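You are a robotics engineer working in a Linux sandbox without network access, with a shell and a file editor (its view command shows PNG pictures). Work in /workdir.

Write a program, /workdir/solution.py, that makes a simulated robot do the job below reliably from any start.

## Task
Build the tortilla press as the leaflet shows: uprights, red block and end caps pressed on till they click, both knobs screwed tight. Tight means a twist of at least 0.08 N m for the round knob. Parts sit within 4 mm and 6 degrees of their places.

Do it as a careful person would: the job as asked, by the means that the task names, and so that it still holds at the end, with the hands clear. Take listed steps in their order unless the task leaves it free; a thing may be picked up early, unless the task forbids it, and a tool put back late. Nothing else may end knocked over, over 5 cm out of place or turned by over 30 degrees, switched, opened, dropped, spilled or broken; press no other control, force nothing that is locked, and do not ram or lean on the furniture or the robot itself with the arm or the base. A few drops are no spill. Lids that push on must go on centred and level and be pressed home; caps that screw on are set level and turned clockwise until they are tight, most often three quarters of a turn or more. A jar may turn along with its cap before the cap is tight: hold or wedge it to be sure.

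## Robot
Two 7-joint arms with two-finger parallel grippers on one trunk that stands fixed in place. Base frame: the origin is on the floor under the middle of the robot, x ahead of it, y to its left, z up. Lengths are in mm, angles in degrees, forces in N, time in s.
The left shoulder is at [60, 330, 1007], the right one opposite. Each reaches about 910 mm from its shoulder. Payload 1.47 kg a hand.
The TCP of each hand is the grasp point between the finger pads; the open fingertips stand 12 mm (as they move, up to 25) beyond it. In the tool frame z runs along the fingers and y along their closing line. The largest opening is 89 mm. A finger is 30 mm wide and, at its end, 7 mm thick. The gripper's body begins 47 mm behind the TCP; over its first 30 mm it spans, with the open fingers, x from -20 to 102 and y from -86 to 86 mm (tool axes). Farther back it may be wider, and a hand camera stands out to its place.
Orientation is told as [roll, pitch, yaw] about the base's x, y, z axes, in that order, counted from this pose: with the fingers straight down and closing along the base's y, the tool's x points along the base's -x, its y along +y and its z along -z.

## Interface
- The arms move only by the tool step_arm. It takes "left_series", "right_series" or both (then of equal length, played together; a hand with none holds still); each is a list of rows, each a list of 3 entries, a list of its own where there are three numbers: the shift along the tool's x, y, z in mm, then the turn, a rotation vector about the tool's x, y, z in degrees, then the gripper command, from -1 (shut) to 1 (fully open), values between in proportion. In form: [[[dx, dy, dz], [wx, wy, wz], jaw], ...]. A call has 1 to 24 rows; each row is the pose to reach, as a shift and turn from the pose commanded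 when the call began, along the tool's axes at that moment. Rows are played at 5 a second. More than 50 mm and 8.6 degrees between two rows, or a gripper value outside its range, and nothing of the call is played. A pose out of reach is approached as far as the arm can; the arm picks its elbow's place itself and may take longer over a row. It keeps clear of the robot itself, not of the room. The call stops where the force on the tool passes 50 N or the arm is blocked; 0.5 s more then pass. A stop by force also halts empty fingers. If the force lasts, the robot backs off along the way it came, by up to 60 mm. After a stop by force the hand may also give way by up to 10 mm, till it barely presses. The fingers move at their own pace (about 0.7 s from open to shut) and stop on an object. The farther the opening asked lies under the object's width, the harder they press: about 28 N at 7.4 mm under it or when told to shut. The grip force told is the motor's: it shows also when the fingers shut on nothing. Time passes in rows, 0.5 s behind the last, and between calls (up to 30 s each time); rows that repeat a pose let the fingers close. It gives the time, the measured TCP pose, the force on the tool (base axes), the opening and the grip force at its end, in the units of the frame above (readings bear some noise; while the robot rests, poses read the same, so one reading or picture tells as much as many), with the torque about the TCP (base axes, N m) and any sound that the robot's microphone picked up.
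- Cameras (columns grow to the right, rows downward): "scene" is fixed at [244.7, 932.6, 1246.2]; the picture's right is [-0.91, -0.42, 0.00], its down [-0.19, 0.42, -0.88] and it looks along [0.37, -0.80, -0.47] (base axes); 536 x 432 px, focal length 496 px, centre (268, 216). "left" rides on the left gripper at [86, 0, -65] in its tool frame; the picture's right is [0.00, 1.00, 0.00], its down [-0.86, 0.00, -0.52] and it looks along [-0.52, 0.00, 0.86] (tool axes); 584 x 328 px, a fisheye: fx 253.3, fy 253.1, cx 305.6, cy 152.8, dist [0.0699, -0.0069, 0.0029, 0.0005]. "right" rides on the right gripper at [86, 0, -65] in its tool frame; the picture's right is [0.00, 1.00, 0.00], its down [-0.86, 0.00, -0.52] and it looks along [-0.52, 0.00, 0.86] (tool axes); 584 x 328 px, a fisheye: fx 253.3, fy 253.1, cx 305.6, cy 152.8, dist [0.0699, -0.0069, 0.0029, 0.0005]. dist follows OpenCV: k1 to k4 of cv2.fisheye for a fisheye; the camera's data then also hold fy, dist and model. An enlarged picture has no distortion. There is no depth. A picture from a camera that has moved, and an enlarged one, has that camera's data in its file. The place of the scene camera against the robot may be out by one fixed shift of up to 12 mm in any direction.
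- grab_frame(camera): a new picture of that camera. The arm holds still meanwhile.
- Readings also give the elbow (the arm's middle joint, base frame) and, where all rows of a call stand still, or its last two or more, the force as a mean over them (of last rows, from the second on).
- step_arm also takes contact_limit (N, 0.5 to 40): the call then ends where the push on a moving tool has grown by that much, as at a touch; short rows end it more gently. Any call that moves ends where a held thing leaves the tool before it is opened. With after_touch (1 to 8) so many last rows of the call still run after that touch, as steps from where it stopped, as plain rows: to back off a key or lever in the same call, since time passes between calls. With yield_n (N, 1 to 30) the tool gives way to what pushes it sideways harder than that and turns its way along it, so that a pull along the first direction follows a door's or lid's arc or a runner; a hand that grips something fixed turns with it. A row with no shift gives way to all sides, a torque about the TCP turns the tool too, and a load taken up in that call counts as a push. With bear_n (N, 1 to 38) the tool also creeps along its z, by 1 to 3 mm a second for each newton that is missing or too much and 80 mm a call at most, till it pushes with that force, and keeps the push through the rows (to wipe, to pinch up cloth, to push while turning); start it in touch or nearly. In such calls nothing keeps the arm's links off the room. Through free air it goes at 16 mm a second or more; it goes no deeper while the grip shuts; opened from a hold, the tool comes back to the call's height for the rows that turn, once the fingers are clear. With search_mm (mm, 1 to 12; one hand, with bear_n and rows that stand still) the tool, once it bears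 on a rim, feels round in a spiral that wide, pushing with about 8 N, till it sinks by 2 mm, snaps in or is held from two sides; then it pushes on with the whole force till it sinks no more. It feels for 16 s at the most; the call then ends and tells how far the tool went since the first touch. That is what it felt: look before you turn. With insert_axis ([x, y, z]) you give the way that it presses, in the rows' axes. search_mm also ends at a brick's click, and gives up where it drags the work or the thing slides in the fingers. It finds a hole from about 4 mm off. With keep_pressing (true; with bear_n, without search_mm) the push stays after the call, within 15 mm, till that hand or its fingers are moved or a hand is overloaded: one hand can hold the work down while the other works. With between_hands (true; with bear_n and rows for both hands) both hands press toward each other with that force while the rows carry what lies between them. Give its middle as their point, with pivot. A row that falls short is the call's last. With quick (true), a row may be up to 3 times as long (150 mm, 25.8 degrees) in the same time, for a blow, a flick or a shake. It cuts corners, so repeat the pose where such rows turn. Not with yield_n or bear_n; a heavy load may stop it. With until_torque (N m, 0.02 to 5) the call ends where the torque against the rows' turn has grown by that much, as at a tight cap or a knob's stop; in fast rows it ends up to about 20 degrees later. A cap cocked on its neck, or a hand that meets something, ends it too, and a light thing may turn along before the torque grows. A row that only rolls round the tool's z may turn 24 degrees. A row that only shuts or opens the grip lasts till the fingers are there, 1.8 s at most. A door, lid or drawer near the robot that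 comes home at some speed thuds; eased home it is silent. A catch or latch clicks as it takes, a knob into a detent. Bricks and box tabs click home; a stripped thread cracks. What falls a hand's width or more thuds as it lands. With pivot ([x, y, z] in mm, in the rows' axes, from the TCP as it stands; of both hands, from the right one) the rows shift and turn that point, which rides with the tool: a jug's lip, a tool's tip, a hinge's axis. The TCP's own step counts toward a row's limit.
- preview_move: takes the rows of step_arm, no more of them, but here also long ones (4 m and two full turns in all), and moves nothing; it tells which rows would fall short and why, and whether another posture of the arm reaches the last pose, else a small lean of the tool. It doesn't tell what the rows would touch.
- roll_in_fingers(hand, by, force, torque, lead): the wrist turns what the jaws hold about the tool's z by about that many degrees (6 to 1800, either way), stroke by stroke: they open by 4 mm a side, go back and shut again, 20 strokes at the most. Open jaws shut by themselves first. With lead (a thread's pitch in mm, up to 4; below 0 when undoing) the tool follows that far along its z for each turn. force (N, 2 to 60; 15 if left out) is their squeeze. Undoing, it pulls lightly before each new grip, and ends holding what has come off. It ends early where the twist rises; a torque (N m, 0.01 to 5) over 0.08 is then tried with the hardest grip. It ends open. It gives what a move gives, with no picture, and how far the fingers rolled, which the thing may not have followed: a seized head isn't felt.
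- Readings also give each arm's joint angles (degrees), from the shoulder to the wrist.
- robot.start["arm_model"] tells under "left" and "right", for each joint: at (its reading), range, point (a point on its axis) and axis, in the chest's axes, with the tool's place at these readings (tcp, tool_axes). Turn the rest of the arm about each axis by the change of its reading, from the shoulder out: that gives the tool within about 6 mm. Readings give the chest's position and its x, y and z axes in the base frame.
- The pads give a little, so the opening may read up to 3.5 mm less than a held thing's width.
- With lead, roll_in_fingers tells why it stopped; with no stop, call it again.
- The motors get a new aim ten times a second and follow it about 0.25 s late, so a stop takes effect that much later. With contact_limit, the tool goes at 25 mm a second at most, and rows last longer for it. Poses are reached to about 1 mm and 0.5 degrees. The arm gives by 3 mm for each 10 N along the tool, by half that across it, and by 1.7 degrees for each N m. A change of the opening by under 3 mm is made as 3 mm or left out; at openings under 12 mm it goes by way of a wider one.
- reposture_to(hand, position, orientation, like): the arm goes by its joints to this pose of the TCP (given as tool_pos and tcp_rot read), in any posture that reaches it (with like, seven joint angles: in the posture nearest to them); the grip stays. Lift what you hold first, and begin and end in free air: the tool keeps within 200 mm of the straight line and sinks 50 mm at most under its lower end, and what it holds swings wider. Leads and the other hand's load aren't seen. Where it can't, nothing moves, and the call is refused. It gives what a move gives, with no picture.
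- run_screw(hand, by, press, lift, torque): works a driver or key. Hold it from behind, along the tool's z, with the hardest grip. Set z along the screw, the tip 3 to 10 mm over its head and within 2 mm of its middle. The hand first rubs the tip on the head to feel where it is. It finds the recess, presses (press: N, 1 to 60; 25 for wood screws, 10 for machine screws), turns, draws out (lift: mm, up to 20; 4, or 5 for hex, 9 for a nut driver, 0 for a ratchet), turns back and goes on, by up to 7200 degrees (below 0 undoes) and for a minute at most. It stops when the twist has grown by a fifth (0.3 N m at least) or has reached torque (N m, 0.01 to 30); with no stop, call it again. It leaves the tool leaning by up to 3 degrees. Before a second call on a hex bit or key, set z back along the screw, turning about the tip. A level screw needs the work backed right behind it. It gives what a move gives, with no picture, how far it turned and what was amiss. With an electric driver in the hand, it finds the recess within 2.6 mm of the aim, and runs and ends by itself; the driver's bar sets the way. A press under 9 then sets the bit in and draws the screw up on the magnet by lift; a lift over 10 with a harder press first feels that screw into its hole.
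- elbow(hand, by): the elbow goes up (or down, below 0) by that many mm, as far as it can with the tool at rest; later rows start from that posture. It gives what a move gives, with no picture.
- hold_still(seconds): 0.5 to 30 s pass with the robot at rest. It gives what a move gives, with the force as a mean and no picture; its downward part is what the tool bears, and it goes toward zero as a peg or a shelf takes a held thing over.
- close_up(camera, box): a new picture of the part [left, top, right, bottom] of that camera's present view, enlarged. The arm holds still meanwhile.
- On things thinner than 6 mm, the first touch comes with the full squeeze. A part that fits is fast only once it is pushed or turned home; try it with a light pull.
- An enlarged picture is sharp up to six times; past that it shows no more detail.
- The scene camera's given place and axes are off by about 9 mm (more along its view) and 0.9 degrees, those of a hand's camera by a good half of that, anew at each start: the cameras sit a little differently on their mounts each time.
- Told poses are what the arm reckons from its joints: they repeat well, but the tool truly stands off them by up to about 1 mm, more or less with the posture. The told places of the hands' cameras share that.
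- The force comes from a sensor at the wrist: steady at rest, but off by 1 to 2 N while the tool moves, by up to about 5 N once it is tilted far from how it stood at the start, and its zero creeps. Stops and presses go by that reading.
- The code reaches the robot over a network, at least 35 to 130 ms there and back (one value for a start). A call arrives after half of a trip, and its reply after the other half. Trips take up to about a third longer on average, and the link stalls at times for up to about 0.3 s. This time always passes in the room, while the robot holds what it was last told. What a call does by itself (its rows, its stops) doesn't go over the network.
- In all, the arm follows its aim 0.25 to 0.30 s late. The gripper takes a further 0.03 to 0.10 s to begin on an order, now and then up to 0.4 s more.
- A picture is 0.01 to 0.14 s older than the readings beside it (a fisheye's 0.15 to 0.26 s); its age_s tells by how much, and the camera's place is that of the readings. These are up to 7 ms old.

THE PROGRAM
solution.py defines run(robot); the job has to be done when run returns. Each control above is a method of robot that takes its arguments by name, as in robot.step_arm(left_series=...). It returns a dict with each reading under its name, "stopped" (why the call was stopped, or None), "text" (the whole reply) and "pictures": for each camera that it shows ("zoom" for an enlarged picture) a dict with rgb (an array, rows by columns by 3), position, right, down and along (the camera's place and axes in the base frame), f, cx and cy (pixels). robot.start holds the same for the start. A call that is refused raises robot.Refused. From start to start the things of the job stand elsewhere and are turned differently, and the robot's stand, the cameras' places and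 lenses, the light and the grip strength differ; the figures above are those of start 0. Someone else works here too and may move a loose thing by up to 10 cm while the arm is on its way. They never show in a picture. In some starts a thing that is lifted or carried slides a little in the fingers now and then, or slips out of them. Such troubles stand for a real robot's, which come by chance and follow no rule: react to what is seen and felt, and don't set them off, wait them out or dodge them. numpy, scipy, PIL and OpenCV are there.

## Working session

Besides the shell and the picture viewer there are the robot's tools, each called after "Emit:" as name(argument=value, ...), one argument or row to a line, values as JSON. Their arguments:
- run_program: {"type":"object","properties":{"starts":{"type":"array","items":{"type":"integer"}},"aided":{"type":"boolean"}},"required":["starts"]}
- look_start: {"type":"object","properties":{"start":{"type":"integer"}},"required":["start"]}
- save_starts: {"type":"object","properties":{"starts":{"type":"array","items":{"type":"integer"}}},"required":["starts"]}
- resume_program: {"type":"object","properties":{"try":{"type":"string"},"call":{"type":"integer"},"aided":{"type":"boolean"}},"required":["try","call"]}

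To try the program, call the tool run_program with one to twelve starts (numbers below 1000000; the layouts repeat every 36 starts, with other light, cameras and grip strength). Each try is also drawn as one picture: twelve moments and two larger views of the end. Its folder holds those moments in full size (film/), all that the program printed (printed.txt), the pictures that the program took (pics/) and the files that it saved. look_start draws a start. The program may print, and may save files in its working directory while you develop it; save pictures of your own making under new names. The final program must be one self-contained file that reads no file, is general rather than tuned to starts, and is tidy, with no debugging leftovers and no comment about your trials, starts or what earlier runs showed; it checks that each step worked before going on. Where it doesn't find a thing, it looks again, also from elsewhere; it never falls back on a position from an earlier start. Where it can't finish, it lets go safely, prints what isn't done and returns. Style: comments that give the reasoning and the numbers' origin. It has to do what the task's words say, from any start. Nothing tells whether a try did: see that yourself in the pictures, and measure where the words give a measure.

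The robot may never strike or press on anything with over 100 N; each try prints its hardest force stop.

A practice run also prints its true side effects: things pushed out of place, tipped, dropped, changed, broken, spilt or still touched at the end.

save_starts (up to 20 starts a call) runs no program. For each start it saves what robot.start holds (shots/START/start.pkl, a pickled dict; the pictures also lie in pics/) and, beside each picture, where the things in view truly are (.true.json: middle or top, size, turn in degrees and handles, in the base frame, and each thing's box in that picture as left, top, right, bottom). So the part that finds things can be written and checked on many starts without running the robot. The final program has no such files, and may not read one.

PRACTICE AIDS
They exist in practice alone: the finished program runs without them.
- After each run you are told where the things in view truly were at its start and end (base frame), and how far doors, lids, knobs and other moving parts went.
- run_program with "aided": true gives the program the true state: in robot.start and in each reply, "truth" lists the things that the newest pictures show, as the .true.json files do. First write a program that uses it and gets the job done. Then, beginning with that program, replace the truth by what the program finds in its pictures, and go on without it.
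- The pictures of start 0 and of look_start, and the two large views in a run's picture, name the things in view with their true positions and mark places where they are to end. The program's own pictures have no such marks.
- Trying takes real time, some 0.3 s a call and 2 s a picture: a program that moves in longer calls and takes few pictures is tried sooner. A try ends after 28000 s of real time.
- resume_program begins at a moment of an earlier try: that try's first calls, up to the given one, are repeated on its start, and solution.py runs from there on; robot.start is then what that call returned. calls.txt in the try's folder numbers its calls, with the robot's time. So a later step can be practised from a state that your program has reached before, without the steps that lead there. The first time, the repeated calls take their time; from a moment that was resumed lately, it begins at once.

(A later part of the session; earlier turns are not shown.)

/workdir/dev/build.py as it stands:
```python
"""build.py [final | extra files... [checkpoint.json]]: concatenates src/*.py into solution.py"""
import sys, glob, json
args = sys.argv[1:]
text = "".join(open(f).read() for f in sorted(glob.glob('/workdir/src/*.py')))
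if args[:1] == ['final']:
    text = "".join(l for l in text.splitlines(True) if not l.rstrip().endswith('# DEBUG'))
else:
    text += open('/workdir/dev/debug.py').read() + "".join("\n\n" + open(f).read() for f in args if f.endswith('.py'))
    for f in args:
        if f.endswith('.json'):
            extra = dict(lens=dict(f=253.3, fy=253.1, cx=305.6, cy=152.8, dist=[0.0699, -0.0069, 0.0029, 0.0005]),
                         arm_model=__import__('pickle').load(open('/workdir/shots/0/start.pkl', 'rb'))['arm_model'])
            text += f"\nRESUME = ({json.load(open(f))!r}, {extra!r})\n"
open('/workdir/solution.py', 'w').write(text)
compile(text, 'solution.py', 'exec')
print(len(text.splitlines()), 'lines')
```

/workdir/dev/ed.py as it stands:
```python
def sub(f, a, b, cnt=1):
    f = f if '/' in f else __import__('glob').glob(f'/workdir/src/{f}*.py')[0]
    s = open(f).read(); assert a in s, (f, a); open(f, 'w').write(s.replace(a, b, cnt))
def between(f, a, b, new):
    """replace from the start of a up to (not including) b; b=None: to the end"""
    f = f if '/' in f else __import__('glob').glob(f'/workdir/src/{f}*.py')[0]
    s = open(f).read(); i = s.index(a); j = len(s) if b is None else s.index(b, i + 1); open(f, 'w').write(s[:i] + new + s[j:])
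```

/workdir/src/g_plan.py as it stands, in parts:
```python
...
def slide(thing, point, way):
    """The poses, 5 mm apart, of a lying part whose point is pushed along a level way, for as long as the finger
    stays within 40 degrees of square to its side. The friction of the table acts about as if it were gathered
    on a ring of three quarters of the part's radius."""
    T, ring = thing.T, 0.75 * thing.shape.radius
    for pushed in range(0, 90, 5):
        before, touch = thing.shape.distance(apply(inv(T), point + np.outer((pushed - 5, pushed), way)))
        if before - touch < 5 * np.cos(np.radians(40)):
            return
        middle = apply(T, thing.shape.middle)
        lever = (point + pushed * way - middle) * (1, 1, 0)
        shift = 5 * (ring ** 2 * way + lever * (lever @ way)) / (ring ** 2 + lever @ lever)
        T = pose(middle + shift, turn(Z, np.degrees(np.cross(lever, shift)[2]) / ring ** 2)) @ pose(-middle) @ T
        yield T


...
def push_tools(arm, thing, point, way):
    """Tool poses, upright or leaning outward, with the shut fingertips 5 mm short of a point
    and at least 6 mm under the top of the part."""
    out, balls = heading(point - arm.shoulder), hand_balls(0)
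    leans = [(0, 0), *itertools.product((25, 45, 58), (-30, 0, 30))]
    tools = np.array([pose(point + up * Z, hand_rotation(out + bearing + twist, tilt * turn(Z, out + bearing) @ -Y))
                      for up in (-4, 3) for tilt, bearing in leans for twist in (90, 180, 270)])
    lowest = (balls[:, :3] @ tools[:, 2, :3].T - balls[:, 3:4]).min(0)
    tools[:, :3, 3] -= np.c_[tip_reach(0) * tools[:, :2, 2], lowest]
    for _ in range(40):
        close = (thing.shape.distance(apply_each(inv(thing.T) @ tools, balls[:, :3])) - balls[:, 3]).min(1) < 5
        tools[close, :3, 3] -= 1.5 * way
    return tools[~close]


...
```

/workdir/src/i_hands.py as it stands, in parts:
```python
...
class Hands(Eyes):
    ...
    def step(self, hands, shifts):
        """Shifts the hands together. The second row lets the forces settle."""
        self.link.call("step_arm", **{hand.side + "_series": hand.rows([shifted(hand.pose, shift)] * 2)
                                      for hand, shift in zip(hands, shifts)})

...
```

```bash
cd /workdir; for s in 0 4 9 18 23; do echo == $s; dev/lg 034 $s 200 150 | grep "^push\|pushed\|TROUBLE\|grip\|^plan" -A0 | grep -v "^--" | cut -c1-150; grep -A6 "pushed" runs/034_start$s/log.txt | grep inspect | head -3 | cut -c1-100; done
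```

```text
== 0
plan post right 4.22 [728.5 -138.8 778.6][-179.9 -15 -5.6] 52.00 True
 grip 35.90 36 [-0.2 -0.3 0.4 -0.1 -0.1 0.1]
push post [829.5 -324.5 773.6][135 0 90.9] [75.7 57.4 0] [861.8 -268.9 749.3][89.9 -2.3 -164.9] [892.7 -227.8 750.3][90 0 -112.9]
 pushed [-57.6 -43.3 2.3 -0.1 -0.4 0.4]
push post [840 -319.7 773.5][135 0 91.4] [58.4 54.7 0] [867.6 -261.6 749.3][90 -1.8 -158.9] [888.9 -221.9 750.3][90 0 -116.5]
 pushed [-35.1 -34.3 2.8 0 0 0.1]
push post [876.1 -178.4 776.3][180 -58 9.2] [-51.9 -60.9 0] [881.8 -246.2 749.5][89.8 -2 -152.5] [865 -288 750.3][90 0 -110.1]
 pushed [-0.4 0.7 -0.4 0 0.3 0.2]
plan post right 12.74 [825.2 -266.1 771.8][178.1 -44.5 -28.2] 52.00 [540.6 -340.2 759.1][90 0 180]
 grip 35.90 36 [0.3 -0.1 -0.1 0.3 -0.1 -0.1]
plan post right 2.61 [540.7 -378.6 782.5][-177.4 -15 88.4] 52.00 True
 grip 35.90 36 [0.5 0.1 -0.1 0 -0.2 -0.2]
inspect post 2 0.83 [867.6 -261.6 749.3][90 -1.8 -158.9] (9.29 5.99)
inspect post 2 0.80 [881.8 -246.2 749.5][89.8 -2 -152.5] (20.95 6.43)
inspect post 2 0.77 [862.5 -287.9 750.1][89.6 -1.4 -119.6] (2.51 9.61)
== 4
plan post right 8.26 [764.9 -142.8 780.4][177.8 8.8 -113.5] 52.00 True
 grip 36.00 36 [0.3 0.1 0.9 -0.1 -0.3 0.1]
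push post [733.7 -275.3 794.1][180 -25 35.3] [32.9 11.9 0] [766.8 -267 756.4][90.6 24.8 -2.1] [794.9 -258.2 749.6][90 0 -7.3]
 pushed [0 -0.7 0.6 -0.1 -0.1 0.1]
push post [738.4 -310.6 779.5][180 -45 1.7] [90.5 28.9 0] [779.7 -265.6 748.9][89.8 3.6 -4.3] [822.5 -237.1 749.6][90 0 47.7]
 pushed [0 0.2 0.1 -0.1 -0.1 -0.3]
push post [857.1 -202.4 772.9][-135 0 -50.1] [-34.9 -3.1 0] [844.8 -242.3 749.9][90 2 27.1] [830.5 -241.3 749.6][90 0 46]
 pushed [-0.6 0.4 0.2 -0.1 -0.1 0]
push post [857.6 -252.9 777.9][180 -45 4.9] [-49.9 -23.2 0] [854.3 -310.6 749.2][90.1 2.2 25] [834.1 -323.9 749.6][90 0 56.2]
 pushed [0.5 0.3 1.1 0.1 -0.3 0.2]
plan post right 4.06 [798.6 -295.4 772.6][178.3 -30.3 -36.9] 52.00 True
 grip 36.00 36 [-0.3 -0.5 0.1 0.1 -0.3 0]
inspect post 2 0.83 [779.7 -265.6 748.9][89.8 3.6 -4.3] (16.93 4.69)
inspect post 2 0.80 [844.8 -242.3 749.9][90 2 27.1] (22.88 20.73)
inspect post 2 0.78 [835.2 -324.5 749.3][89.7 1.5 52.2] (1.31 4.28)
== 9
plan post right 12.45 [843.6 -276.5 771.6][177 -45.5 -31.5] 83.75 True
 grip 0.00 36 [0 -0.4 0.3 0.4 -0.1 -0.2]
TROUBLE the fingers did not close on the post
push post [808.9 -215.1 781.6][180 -45 7.9] [11.4 -53.8 0] [865.2 -265.6 751.3][90.8 2 33.9] [887.4 -300.6 750.1][90 0 52.6]
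 pushed [0 0.3 -1 -0.1 -0.2 0.1]
push post [816.6 -228 780.4][180 -45 6.9] [13.9 -53.2 0] [875.3 -276.8 750.8][90.1 1.7 36.7] [899.3 -310.7 750.1][90 0 55.3]
 pushed [-0.1 0.4 0.6 -0.1 0.2 -0.1]
push post [879.9 -243.5 779.7][180 -45 5.5] [-32.4 -13.3 0] [892 -296.3 750.7][90.3 1.7 44.4] [878 -299.6 750.1][90 0 63.3]
 pushed [-0.4 1 0.4 0.1 -0.1 0.1]
plan post right 6.88 [842.4 -279.4 775.5][-178.7 29.5 149.2] 52.00 True
 grip 35.90 36 [-0.2 -0.8 -0.1 -0.1 0.1 -0.1]
push post [784.8 -434.8 783.2][180 -45 -8] [92.5 21.5 0] [834.5 -393.3 755.5][89.7 -18.1 171.1] [879.4 -369.2 750.1][90 0 -136.6]
 pushed [-0.8 0.2 -0.8 0.2 0 0.4]
plan post right 15.22 [848.4 -334.6 773.2][177.3 -44.8 -47.2] 52.00 [544.6 -390.2 759.7][90 0 -30]
 grip 35.90 36 [0.1 0 0.7 -0.2 0.2 0.2]
plan post right 2.09 [548.6 -384.4 783.2][178.4 -14.5 -119.1] 52.00 True
 grip 35.90 36 [-0.4 0.1 -0.7 0 0.1 0.3]
inspect post 2 0.88 [875.3 -276.8 750.8][90.1 1.7 36.7] (26.68 15.99)
inspect post 2 0.86 [892 -296.3 750.7][90.3 1.7 44.4] (16.11 11.09)
inspect post 2 0.83 [881.8 -304 751.5][90.5 1.1 58.5] (5.88 4.88)
== 18
push post [867.6 -242.6 777.5][180 -45 6.3] [-30 -0.9 0] [859.3 -289.9 748.7][89.6 -2.5 -156.3] [847.6 -288.8 749.6][90 0 -140.5]
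 pushed [30.7 0.6 7.8 0 -0.2 0.1]
push post [808.7 -417.1 782.9][-135 0 -96] [61.1 51.7 0] [837.1 -363 753.7][89.7 -18.6 -161.8] [860.6 -325.2 749.6][90 0 -119]
 pushed [0.8 -0.9 -0.1 0 0 -0.2]
push post [814.6 -411.3 772.8][135 0 84.3] [51.4 19.6 0] [845.1 -359.8 748.4][89.7 -3.3 -159.2] [866.2 -348 749.6][90 0 -127.9]
 pushed [-40.8 -15.5 1.2 0.2 -0.1 0.1]
push post [821.4 -410.7 772.8][135 0 84.5] [50.1 22.7 0] [848.7 -358.4 748.5][89.8 -2.4 -155.7] [869 -345.3 749.6][90 0 -124.4]
 pushed [-0.5 0.5 0.1 0.1 0.1 -0.3]
plan post right 12.75 [833.2 -306.8 772.2][177.6 -44.1 -36.2] 52.00 [624.8 -5.9 783.6][90 0 0]
 grip 36.00 36 [0.1 -0.4 -0.4 -0.2 0 0.2]
plan post left 3.21 [626 -44.3 805.9][177.3 -14.7 -88.9] 52.00 True
 grip 36.00 36 [-0.4 -1.5 -0.1 -0.4 0.1 -0.1]
push post [873.5 -175.3 777.4][-180 -45 9.6] [-53.1 -59.8 0] [876.3 -240.9 748.6][89.9 -1.7 -153.6] [858.7 -282.4 749.6][90 0 -111.2]
 pushed [2.3 1.7 -0.1 0 0 -0.1]
plan post right 12.48 [825.7 -260 772.8][178.3 -29.8 -24.2] 52.00 [566.1 -358.9 759.4][90 0 -90]
 grip 36.00 36 [0.2 0.3 0.1 0.2 0.1 0.1]
plan post right 2.39 [598.6 -358.8 780.4][179.9 0.1 -0.3] 52.00 True
 grip 36.00 36 [0.3 0.2 -0.2 -0.1 0.1 0]
inspect post 2 0.91 [876.3 -240.9 748.6][89.9 -1.7 -153.6] (51.87 2.82)
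inspect post 2 0.81 [845.1 -359.8 748.4][89.7 -3.3 -159.2] (37.87 40.29)
inspect post 2 0.85 [848.7 -358.4 748.5][89.8 -2.4 -155.7] (3.84 3.63)
== 23
plan post right 8.12 [736.4 -243.9 778.8][161.9 -1.2 -0.7] 52.00 True
 grip 36.00 36 [0.4 -0.5 0 -0.5 0.1 0]
push post [855.7 -424.1 783.6][180 -58 -6.6] [71.7 62.3 0] [880.9 -376.1 755.3][93.2 11.6 19] [909 -332.9 755.3][93.2 11.6 70.8]
 pushed [-0.7 -0.9 0.1 0.1 -0.1 0]
push post [854.2 -299.3 779][180 -45 1.7] [11.8 -22 0] [913.5 -346.6 749.5][90.4 1.3 50.2] [925.4 -361.9 749.6][90 0 53.7]
 pushed [0.2 0.6 -0.8 -0.1 0 0.3]
plan post right 9.63 [881.7 -324 771.7][178.3 -44.8 -36.5] 52.00 True
 grip 36.00 36 [-0.2 -0.1 0.9 0.2 0 0.3]
inspect post 2 0.84 [913.5 -346.6 749.5][90.4 1.3 50.2] (15.57 22.85)
inspect post 2 0.86 [924.4 -357.6 750.2][90.2 1.2 52.3] (4.42 1.87)
```

```bash
cd /workdir; grep -h "contact_limit': 4" runs/034_start0/calls_log.txt runs/034_start18/calls_log.txt | sed 's/ M=.*||/ ||/; s/step_arm//' | cut -c1-260 | head -14
```

```text
#306 t=118.6  {'right_series': 9, 'contact_limit': 4} r p=[829.0, -324.8, 773.3] r=[45.2, -0.2, -88.7] F=[1.1, 0.4, 0.8] M=[-0.06, 0.23, -0.03] o=0.0 g=22.1 q=[-2, 57, -1, 85, -23, -8, -70]
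#307 t=120.7  {'right_series': 22, 'contact_limit': 4} r p=[847.6, -310.5, 775.9] r=[45.4, -0.1, -88.7] F=[0.5, 1.2, 3.5] || stopped in row 8 (right hand): the force on the tool changed by as much as was asked; the commanded pose now lies on the row's line, as
#327 t=180.2  {'right_series': 9, 'contact_limit': 4} r p=[840.2, -319.5, 773.2] r=[45.2, 0.1, -88.4] F=[1.1, 0.4, 0.5] M=[-0.06, 0.19, -0.03] o=0.0 g=22.5 q=[-1, 59, 2, 83, -2, -7, -90]
#328 t=182.7  {'right_series': 20, 'contact_limit': 4} r p=[863.3, -299.3, 776.3] r=[45.0, 0.0, -88.5] F=[1.1, 0.2, 0.8] || stopped in row 10 (right hand): the force on the tool changed by as much as was asked; the commanded pose now lies on the row's line, as
#349 t=248.7  {'right_series': 9, 'contact_limit': 4} r p=[875.8, -178.3, 776.2] r=[-0.1, 57.7, -170.7] F=[1.4, 0.4, 0.9] M=[-0.08, 0.24, -0.01] o=0.0 g=22.4 q=[11, 72, 6, 65, 20, -16, -22]
#350 t=253.3  {'right_series': 20, 'contact_limit': 4} r p=[823.7, -238.6, 775.9] r=[-0.1, 57.7, -170.7] F=[2.1, 1.6, 1.7] M=[-0.1, 0.28, -0.04] o=0.0 g=22.6 q=[-5, 63, 18, 88, 9, -28, -25]
#305 t=95.7  {'right_series': 8, 'contact_limit': 4} r p=[868.3, -242.9, 785.3] r=[0.1, 45.2, -173.5] F=[-0.4, -0.3, 0.8] || stopped in row 8 (right hand): the force on the tool changed by as much as was asked; the commanded pose now lies on the row's line, as
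#326 t=158.3  {'right_series': 9, 'contact_limit': 4} r p=[809.0, -416.8, 782.3] r=[-44.8, -0.3, 84.1] F=[0.2, 0.2, 0.1] M=[-0.04, 0.02, -0.05] o=0.0 g=20.5 q=[-8, 53, 4, 91, 12, -10, 77]
#327 t=163.1  {'right_series': 21, 'contact_limit': 4} r p=[870.6, -366.3, 782.8] r=[-45.0, 0.0, 83.8] F=[-0.2, 0.3, -0.1] M=[-0.05, -0.05, -0.05] o=0.0 g=19.9 q=[5, 64, -8, 71, 16, 1, 84]
#343 t=219.0  {'right_series': 9, 'contact_limit': 4} r p=[814.2, -411.2, 773.2] r=[45.1, 0.1, -95.6] F=[-0.1, 0.3, 0.0] M=[-0.03, -0.02, -0.05] o=0.0 g=22.6 q=[-7, 55, 2, 90, 5, -10, -96]
#344 t=220.6  {'right_series': 14, 'contact_limit': 4} r p=[825.2, -407.3, 774.0] r=[45.1, 0.2, -95.6] F=[-0.7, 0.3, 0.9] || stopped in row 5 (right hand): the force on the tool changed by as much as was asked; the commanded pose now lies on the row's line, as
#364 t=282.1  {'right_series': 9, 'contact_limit': 4} r p=[821.4, -411.0, 771.8] r=[44.9, 0.1, -95.8] F=[-0.8, 0.4, 0.2] M=[-0.06, -0.08, -0.05] o=0.0 g=22.5 q=[-6, 57, 2, 87, 8, -9, -98]
#365 t=285.5  {'right_series': 14, 'contact_limit': 4} r p=[871.1, -387.5, 772.9] r=[44.9, 0.1, -95.8] F=[-1.2, 0.1, 2.2] M=[-0.03, -0.11, -0.06] o=0.0 g=22.3 q=[-1, 66, -4, 69, 9, 0, -94]
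#442 t=452.6  {'right_series': 9, 'contact_limit': 4} r p=[874.0, -175.1, 777.4] r=[0.0, 45.1, -170.4] F=[-0.4, 0.3, 0.5] M=[-0.05, 0.0, -0.05] o=0.0 g=22.6 q=[12, 68, -2, 63, -1, 4, 3]
```

```bash
cd /workdir; cat > /tmp/e6.py <<'EOF'
exec(open('/workdir/dev/ed.py').read())
sub('g', '''The friction of the table acts about as if it were gathered
    on a ring of three quarters of the part's radius."""
    T, ring = thing.T, 0.75 * thing.shape.radius''', '''It bears on its corners, so the friction of the table
    acts as if it were gathered on a ring through them."""
    T, ring = thing.T, thing.shape.radius''')
sub('g', "for up in (-4, 3) for tilt", "for up in (3, -1) for tilt")
EOF
python3 /tmp/e6.py; python3 dev/build.py; timeout 550 python3 dev/t_smoke.py 2>&1 | tail -8 | cut -c1-200
```

```text
2854 lines
travel: other arm in the way left
unwind left [26 20 1 102 0 59 -58] True
   right step_arm [39, 39, 39, 39, 39, 39, 39, 39, 39, 39, 39, 39, 39, 39, 39, 39, 39, 30, 30] jaw 1.0 [360 -470 1031.1][180 0 -140]
   left step_arm [36, 39, 39, 39, 39, 39, 39, 39, 39, 39, 39, 0] jaw -1.0 [556.9 470 941.1][180 0 -40]
   right step_arm [0, 37, 37, 37, 37, 37, 37, 37, 37, 37, 37, 37, 37, 37, 37, 37, 36, 36] jaw 1.0 [500 70 960][180 0 180]
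1.2060203552246094
   right step_arm [27, 27] jaw 0.05 [566.1 -32.8 918.3][-180 45 -174.7]
   right step_arm [0, 4, 4, 4, 4, 4, 4, 4, 0] jaw -1.0 [591.5 -30.4 918.3][-180 0 -180]
```

Emit:
run_program(
  starts=[1,2,3,5,6,7,18,23],
)

```text
start 1: the program ran to its end; ended at 2667 s after 1481 calls; force stops 0; side effects: none; picture: runs/035_start1/film.png
truly, at the start (base frame, mm): press base middle [544.0, -99.0, 757.0], turned 149.0 degrees; press plate middle [561.0, 305.0, 769.0], turned 113.0 degrees; press lever middle [568.0, -499.0, 768.0], turned 1.0 degrees; long pin middle [544.0, -351.0, 760.0], turned -89.0 degrees; short pin middle [538.0, -405.0, 760.0], turned -89.0 degrees; short cheek middle [419.0, 362.0, 757.0], turned -94.0 degrees; short cheek middle [381.0, 301.0, 759.0], turned -173.0 degrees; tall post middle [699.0, -324.0, 759.0], turned 24.0 degrees; tall post middle [717.0, -400.0, 796.0], turned -100.0 degrees; pressure block middle [630.0, 148.0, 769.0], turned 0.0 degrees; red end cap middle [419.0, -354.0, 760.0], turned -89.0 degrees; red end cap middle [420.0, -408.0, 760.0], turned -89.0 degrees; round knob middle [403.0, 178.0, 766.0], turned -68.0 degrees; round knob middle [753.0, 151.0, 756.0], turned -76.0 degrees; press plate board middle [540.0, 235.0, 750.0], turned -90.0 degrees; cork rest middle [630.0, 148.0, 758.0], turned -90.0 degrees
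truly, at the end (base frame, mm): press base middle [548.0, -71.0, 757.0], turned -94.0 degrees; press plate middle [550.0, -48.0, 793.0], turned -94.0 degrees; press lever middle [549.0, -64.0, 851.0], turned -94.0 degrees; long pin middle [552.0, 34.0, 800.0], turned -94.0 degrees; short pin middle [538.0, -176.0, 845.0], turned -95.0 degrees; short cheek middle [587.0, 32.0, 786.0], turned 86.0 degrees; short cheek middle [523.0, 36.0, 786.0], turned 86.0 degrees; tall post middle [515.0, -174.0, 808.0], turned 86.0 degrees; tall post middle [565.0, -177.0, 808.0], turned -94.0 degrees; pressure block middle [550.0, -55.0, 816.0], turned 85.0 degrees; red end cap middle [605.0, 30.0, 800.0], turned -94.0 degrees; red end cap middle [584.0, -180.0, 845.0], turned -95.0 degrees; round knob middle [492.0, -111.0, 806.0], turned 168.0 degrees; round knob middle [556.0, 45.0, 874.0], turned 87.0 degrees; press lever board middle [537.0, -439.0, 750.0], turned -89.0 degrees; press plate board middle [540.0, 235.0, 750.0], turned -90.0 degrees
The press is built.

start 2: the program ran to its end; ended at 2176 s after 1242 calls; force stops 0; side effects: none; picture: runs/035_start2/film.png
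truly, at the start (base frame, mm): press base middle [531.0, -56.0, 757.0], turned -115.0 degrees; press plate middle [568.0, 373.0, 769.0], turned 140.0 degrees; press lever middle [626.0, -524.0, 767.0], turned 123.0 degrees; long pin middle [549.0, -297.0, 760.0], turned -90.0 degrees; short pin middle [542.0, -351.0, 760.0], turned -90.0 degrees; short cheek middle [381.0, 295.0, 759.0], turned 176.0 degrees; short cheek middle [376.0, 429.0, 755.0], turned 164.0 degrees; tall post middle [734.0, -354.0, 754.0], turned -16.0 degrees; tall post middle [702.0, -245.0, 756.0], turned 11.0 degrees; pressure block middle [432.0, 213.0, 766.0], turned 1.0 degrees; red end cap middle [424.0, -297.0, 760.0], turned -90.0 degrees; red end cap middle [424.0, -351.0, 760.0], turned -90.0 degrees; round knob middle [567.0, 205.0, 766.0], turned 24.0 degrees; round knob middle [696.0, 201.0, 766.0], turned -28.0 degrees; press plate board middle [540.0, 285.0, 750.0], turned -90.0 degrees; cork rest middle [630.0, 198.0, 758.0], turned -90.0 degrees
truly, at the end (base frame, mm): press base middle [546.0, -19.0, 757.0], turned -98.0 degrees; press plate middle [549.0, 2.0, 793.0], turned -99.0 degrees; press lever middle [547.0, -13.0, 851.0], turned -98.0 degrees; long pin middle [559.0, 84.0, 800.0], turned -98.0 degrees; short pin middle [527.0, -123.0, 845.0], turned -98.0 degrees; short cheek middle [530.0, 90.0, 786.0], turned 82.0 degrees; short cheek middle [593.0, 80.0, 786.0], turned 82.0 degrees; tall post middle [506.0, -119.0, 808.0], turned 82.0 degrees; tall post middle [555.0, -127.0, 808.0], turned 82.0 degrees; pressure block middle [548.0, -5.0, 816.0], turned 81.0 degrees; red end cap middle [573.0, -130.0, 845.0], turned -98.0 degrees; red end cap middle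 [611.0, 77.0, 800.0], turned -98.0 degrees; round knob middle [486.0, -56.0, 806.0], turned 25.0 degrees; round knob middle [563.0, 95.0, 874.0], turned -32.0 degrees; press lever board middle [540.0, -385.0, 750.0], turned -90.0 degrees; press plate board middle [540.0, 285.0, 750.0], turned -90.0 degrees
The press is built.

start 3: the program ran to its end; ended at 2331 s after 1321 calls; force stops 0; side effects: none; picture: runs/035_start3/film.png
truly, at the start (base frame, mm): press base middle [578.0, 80.0, 757.0], turned -6.0 degrees; press plate middle [610.0, 499.0, 769.0], turned 35.0 degrees; press lever middle [510.0, -434.0, 766.0], turned 142.0 degrees; long pin middle [599.0, -197.0, 760.0], turned -90.0 degrees; short pin middle [592.0, -251.0, 760.0], turned -90.0 degrees; short cheek middle [414.0, 483.0, 756.0], turned -4.0 degrees; short cheek middle [411.0, 355.0, 757.0], turned -4.0 degrees; tall post middle [738.0, -310.0, 759.0], turned -61.0 degrees; tall post middle [654.0, -132.0, 749.0], turned -78.0 degrees; pressure block middle [670.0, 294.0, 769.0], turned -2.0 degrees; red end cap middle [474.0, -197.0, 760.0], turned -90.0 degrees; red end cap middle [474.0, -251.0, 760.0], turned -90.0 degrees; round knob middle [635.0, 346.0, 766.0], turned 12.0 degrees; round knob middle [470.0, 322.0, 766.0], turned 114.0 degrees; press plate board middle [583.0, 385.0, 750.0], turned -92.0 degrees; cork rest middle [670.0, 294.0, 758.0], turned -92.0 degrees
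truly, at the end (base frame, mm): press base middle [563.0, 70.0, 757.0], turned -84.0 degrees; press plate middle [562.0, 92.0, 793.0], turned -84.0 degrees; press lever middle [564.0, 77.0, 851.0], turned -84.0 degrees; long pin middle [550.0, 173.0, 800.0], turned -84.0 degrees; short pin middle [572.0, -35.0, 845.0], turned -84.0 degrees; short cheek middle [584.0, 178.0, 786.0], turned 96.0 degrees; short cheek middle [520.0, 171.0, 786.0], turned 96.0 degrees; tall post middle [600.0, -32.0, 808.0], turned 96.0 degrees; tall post middle [550.0, -37.0, 808.0], turned 96.0 degrees; pressure block middle [563.0, 85.0, 816.0], turned -84.0 degrees; red end cap middle [602.0, 179.0, 800.0], turned -84.0 degrees; red end cap middle [618.0, -31.0, 845.0], turned -84.0 degrees; round knob middle [552.0, 186.0, 874.0], turned 5.0 degrees; round knob middle [516.0, 20.0, 806.0], turned -1.0 degrees; press plate board middle [583.0, 385.0, 750.0], turned -92.0 degrees; press lever board middle [590.0, -285.0, 750.0], turned -90.0 degrees
The press is built.

start 5: the program ran to its end; ended at 2449 s after 1357 calls; force stops 1, the hardest at 50 N; side effects: none; picture: runs/035_start5/film.png
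truly, at the start (base frame, mm): press base middle [545.0, -38.0, 757.0], turned -5.0 degrees; press plate middle [654.0, 387.0, 769.0], turned -30.0 degrees; press lever middle [489.0, -454.0, 768.0], turned 162.0 degrees; long pin middle [558.0, -312.0, 760.0], turned -92.0 degrees; short pin middle [549.0, -366.0, 760.0], turned -92.0 degrees; short cheek middle [366.0, 327.0, 756.0], turned -1.0 degrees; short cheek middle [455.0, 345.0, 759.0], turned 171.0 degrees; tall post middle [786.0, -409.0, 749.0], turned 75.0 degrees; tall post middle [775.0, -355.0, 749.0], turned 80.0 degrees; pressure block middle [630.0, 198.0, 769.0], turned 0.0 degrees; red end cap middle [433.0, -307.0, 760.0], turned -92.0 degrees; red end cap middle [431.0, -361.0, 760.0], turned -92.0 degrees; round knob middle [522.0, 218.0, 766.0], turned 75.0 degrees; round knob middle [713.0, 217.0, 757.0], turned 89.0 degrees; press plate board middle [540.0, 285.0, 750.0], turned -90.0 degrees; cork rest middle [630.0, 198.0, 758.0], turned -90.0 degrees
truly, at the end (base frame, mm): press base middle [572.0, -20.0, 757.0], turned -87.0 degrees; press plate middle [571.0, 1.0, 793.0], turned -87.0 degrees; press lever middle [572.0, -14.0, 851.0], turned -87.0 degrees; long pin middle [564.0, 84.0, 800.0], turned -87.0 degrees; short pin middle [575.0, -125.0, 845.0], turned -87.0 degrees; short cheek middle [535.0, 84.0, 786.0], turned 93.0 degrees; short cheek middle [599.0, 87.0, 786.0], turned 93.0 degrees; tall post middle [603.0, -123.0, 808.0], turned 93.0 degrees; tall post middle [553.0, -126.0, 808.0], turned 93.0 degrees; pressure block middle [572.0, -6.0, 816.0], turned -87.0 degrees; red end cap middle [621.0, -123.0, 845.0], turned -87.0 degrees; red end cap middle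 [617.0, 87.0, 800.0], turned -87.0 degrees; round knob middle [522.0, -69.0, 806.0], turned -15.0 degrees; round knob middle [567.0, 96.0, 874.0], turned 149.0 degrees; press lever board middle [546.0, -400.0, 750.0], turned -92.0 degrees; press plate board middle [540.0, 285.0, 750.0], turned -90.0 degrees
The press is built.

start 6: the program ran to its end; ended at 2356 s after 1287 calls; force stops 0; side effects: none; picture: runs/035_start6/film.png
truly, at the start (base frame, mm): press base middle [508.0, -137.0, 757.0], turned -84.0 degrees; press plate middle [691.0, 267.0, 769.0], turned -180.0 degrees; press lever middle [577.0, -642.0, 766.0], turned -91.0 degrees; long pin middle [549.0, -397.0, 760.0], turned -90.0 degrees; short pin middle [542.0, -451.0, 760.0], turned -90.0 degrees; short cheek middle [460.0, 328.0, 755.0], turned 161.0 degrees; short cheek middle [544.0, 207.0, 759.0], turned -172.0 degrees; tall post middle [709.0, -317.0, 752.0], turned -118.0 degrees; tall post middle [765.0, -476.0, 749.0], turned -14.0 degrees; pressure block middle [630.0, 98.0, 769.0], turned 0.0 degrees; red end cap middle [424.0, -397.0, 760.0], turned -90.0 degrees; red end cap middle [424.0, -451.0, 760.0], turned -90.0 degrees; round knob middle [380.0, 176.0, 766.0], turned -37.0 degrees; round knob middle [520.0, 97.0, 766.0], turned 90.0 degrees; press plate board middle [540.0, 185.0, 750.0], turned -90.0 degrees; cork rest middle [630.0, 98.0, 758.0], turned -90.0 degrees
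truly, at the end (base frame, mm): press base middle [532.0, -122.0, 757.0], turned -91.0 degrees; press plate middle [533.0, -101.0, 793.0], turned -91.0 degrees; press lever middle [532.0, -116.0, 851.0], turned -90.0 degrees; long pin middle [531.0, -18.0, 800.0], turned -91.0 degrees; short pin middle [529.0, -228.0, 845.0], turned -91.0 degrees; short cheek middle [502.0, -17.0, 786.0], turned 89.0 degrees; short cheek middle [566.0, -18.0, 786.0], turned 89.0 degrees; tall post middle [556.0, -228.0, 808.0], turned 89.0 degrees; tall post middle [506.0, -227.0, 808.0], turned 89.0 degrees; pressure block middle [532.0, -109.0, 816.0], turned -92.0 degrees; red end cap middle [584.0, -19.0, 800.0], turned -91.0 degrees; red end cap middle [575.0, -229.0, 845.0], turned -91.0 degrees; round knob middle [533.0, -7.0, 874.0], turned 7.0 degrees; round knob middle [478.0, -167.0, 806.0], turned -100.0 degrees; press lever board middle [540.0, -485.0, 750.0], turned -90.0 degrees; press plate board middle [540.0, 185.0, 750.0], turned -90.0 degrees
the second cheek: the left hand finds no way to its place
The press is built.

start 7: the program ran to its end; ended at 2330 s after 1313 calls; force stops 0; side effects: none; picture: runs/035_start7/film.png
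truly, at the start (base frame, mm): press base middle [640.0, 4.0, 757.0], turned 75.0 degrees; press plate middle [707.0, 443.0, 769.0], turned -179.0 degrees; press lever middle [599.0, -425.0, 768.0], turned 166.0 degrees; long pin middle [643.0, -267.0, 760.0], turned -90.0 degrees; short pin middle [637.0, -321.0, 760.0], turned -90.0 degrees; short cheek middle [725.0, 322.0, 759.0], turned 148.0 degrees; short cheek middle [487.0, 255.0, 759.0], turned -108.0 degrees; tall post middle [833.0, -278.0, 755.0], turned 132.0 degrees; tall post middle [772.0, -201.0, 749.0], turned -105.0 degrees; pressure block middle [730.0, 248.0, 769.0], turned 0.0 degrees; red end cap middle [518.0, -267.0, 760.0], turned -90.0 degrees; red end cap middle [519.0, -321.0, 760.0], turned -90.0 degrees; round knob middle [480.0, 317.0, 766.0], turned -150.0 degrees; round knob middle [560.0, 474.0, 756.0], turned -70.0 degrees; press plate board middle [640.0, 335.0, 750.0], turned -90.0 degrees; press lever board middle [635.0, -355.0, 750.0], turned -90.0 degrees
truly, at the end (base frame, mm): press base middle [568.0, -21.0, 757.0], turned -85.0 degrees; press plate middle [565.0, 1.0, 793.0], turned -85.0 degrees; press lever middle [568.0, -14.0, 851.0], turned -85.0 degrees; long pin middle [556.0, 83.0, 800.0], turned -84.0 degrees; short pin middle [575.0, -126.0, 845.0], turned -85.0 degrees; short cheek middle [526.0, 81.0, 786.0], turned 95.0 degrees; short cheek middle [590.0, 87.0, 786.0], turned 95.0 degrees; tall post middle [553.0, -128.0, 808.0], turned 95.0 degrees; tall post middle [602.0, -123.0, 808.0], turned 95.0 degrees; pressure block middle [566.0, -6.0, 816.0], turned -86.0 degrees; red end cap middle [608.0, 88.0, 800.0], turned -84.0 degrees; red end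 cap middle [620.0, -122.0, 845.0], turned -85.0 degrees; round knob middle [518.0, -70.0, 806.0], turned -176.0 degrees; round knob middle [558.0, 95.0, 874.0], turned -63.0 degrees; press lever board middle [635.0, -355.0, 750.0], turned -90.0 degrees; press plate board middle [640.0, 335.0, 750.0], turned -90.0 degrees
the block: the left arm cannot get to its place
the lever: the lever does not go between the uprights
The press is built.

start 18: the program ran to its end; ended at 2837 s after 1460 calls; force stops 0; side effects: none; picture: runs/035_start18/film.png
truly, at the start (base frame, mm): press base middle [625.0, -6.0, 757.0], turned -92.0 degrees; press plate middle [681.0, 417.0, 769.0], turned -66.0 degrees; press lever middle [593.0, -431.0, 768.0], turned -12.0 degrees; long pin middle [641.0, -245.0, 760.0], turned -85.0 degrees; short pin middle [639.0, -299.0, 760.0], turned -85.0 degrees; short cheek middle [555.0, 380.0, 759.0], turned 165.0 degrees; short cheek middle [476.0, 405.0, 759.0], turned 176.0 degrees; tall post middle [837.0, -363.0, 754.0], turned -162.0 degrees; tall post middle [859.0, -290.0, 749.0], turned -156.0 degrees; pressure block middle [799.0, 243.0, 766.0], turned -97.0 degrees; red end cap middle [517.0, -256.0, 760.0], turned -85.0 degrees; red end cap middle [521.0, -310.0, 760.0], turned -85.0 degrees; round knob middle [514.0, 297.0, 766.0], turned -88.0 degrees; round knob middle [638.0, 245.0, 766.0], turned 46.0 degrees; press lever board middle [640.0, -333.0, 750.0], turned -85.0 degrees; press plate board middle [640.0, 335.0, 750.0], turned -90.0 degrees
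truly, at the end (base frame, mm): press base middle [569.0, -17.0, 757.0], turned -86.0 degrees; press plate middle [568.0, 6.0, 793.0], turned -86.0 degrees; press lever middle [569.0, -9.0, 851.0], turned -86.0 degrees; long pin middle [559.0, 88.0, 800.0], turned -86.0 degrees; short pin middle [573.0, -122.0, 845.0], turned -87.0 degrees; short cheek middle [593.0, 90.0, 786.0], turned 94.0 degrees; short cheek middle [529.0, 85.0, 786.0], turned 94.0 degrees; tall post middle [551.0, -124.0, 808.0], turned 94.0 degrees; tall post middle [601.0, -120.0, 808.0], turned 94.0 degrees; pressure block middle [569.0, -1.0, 816.0], turned -86.0 degrees; red end cap middle [619.0, -119.0, 845.0], turned -87.0 degrees; red end cap middle [612.0, 92.0, 800.0], turned -86.0 degrees; round knob middle [562.0, 100.0, 874.0], turned -91.0 degrees; round knob middle [521.0, -65.0, 806.0], turned 14.0 degrees; press plate board middle [640.0, 335.0, 750.0], turned -90.0 degrees; press lever board middle [640.0, -333.0, 750.0], turned -85.0 degrees
the second cheek: the left hand finds no way to its place
The press is built.

start 23: the program ran to its end; ended at 2569 s after 1394 calls; force stops 1, the hardest at 54 N; side effects: none; picture: runs/035_start23/film.png
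truly, at the start (base frame, mm): press base middle [710.0, -12.0, 757.0], turned -175.0 degrees; press plate middle [808.0, 383.0, 769.0], turned -17.0 degrees; press lever middle [739.0, -473.0, 768.0], turned 176.0 degrees; long pin middle [700.0, -299.0, 760.0], turned -88.0 degrees; short pin middle [695.0, -353.0, 760.0], turned -88.0 degrees; short cheek middle [561.0, 420.0, 756.0], turned -124.0 degrees; short cheek middle [617.0, 331.0, 759.0], turned 133.0 degrees; tall post middle [726.0, -252.0, 755.0], turned -91.0 degrees; tall post middle [880.0, -376.0, 755.0], turned 19.0 degrees; pressure block middle [546.0, 325.0, 766.0], turned 2.0 degrees; red end cap middle [575.0, -304.0, 760.0], turned -88.0 degrees; red end cap middle [577.0, -358.0, 760.0], turned -88.0 degrees; round knob middle [567.0, 241.0, 766.0], turned 136.0 degrees; round knob middle [719.0, 207.0, 766.0], turned 69.0 degrees; press plate board middle [690.0, 285.0, 750.0], turned -90.0 degrees
truly, at the end (base frame, mm): press base middle [614.0, -31.0, 757.0], turned -89.0 degrees; press plate middle [613.0, -9.0, 793.0], turned -90.0 degrees; press lever middle [614.0, -26.0, 851.0], turned -89.0 degrees; long pin middle [610.0, 74.0, 800.0], turned -89.0 degrees; short pin middle [614.0, -137.0, 845.0], turned -89.0 degrees; short cheek middle [644.0, 74.0, 786.0], turned 91.0 degrees; short cheek middle [580.0, 73.0, 786.0], turned 91.0 degrees; tall post middle [641.0, -136.0, 808.0], turned 91.0 degrees; tall post middle [591.0, -137.0, 808.0], turned 91.0 degrees; pressure block middle [613.0, -16.0, 816.0], turned -90.0 degrees; red end cap middle [660.0, -136.0, 845.0], turned -89.0 degrees; red end cap middle [663.0, 74.0, 800.0], turned -89.0 degrees; round knob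 middle [561.0, -77.0, 806.0], turned 16.0 degrees; round knob middle [612.0, 84.0, 874.0], turned 78.0 degrees; press lever board middle [694.0, -387.0, 750.0], turned -88.0 degrees
The press is built.
```

```bash
cd /workdir; ls; ls runs | tail -20; wc -l src/*
```

```text
dev
pics
runs
shots
solution.py
src
start0
031_start18
031_start23
031_start4
031_start9
032_start0
032_start23
033_start18
034_start0
034_start18
034_start23
034_start4
034_start9
035_start1
035_start18
035_start2
035_start23
035_start3
035_start5
035_start6
035_start7
    93 src/a_geom.py
   125 src/b_shape.py
   246 src/c_parts.py
   229 src/d_vision.py
   254 src/e_arm.py
   174 src/f_bench.py
   298 src/g_plan.py
   274 src/h_find.py
   654 src/i_hands.py
    95 src/j_base.py
   276 src/k_job.py
  2718 total
```

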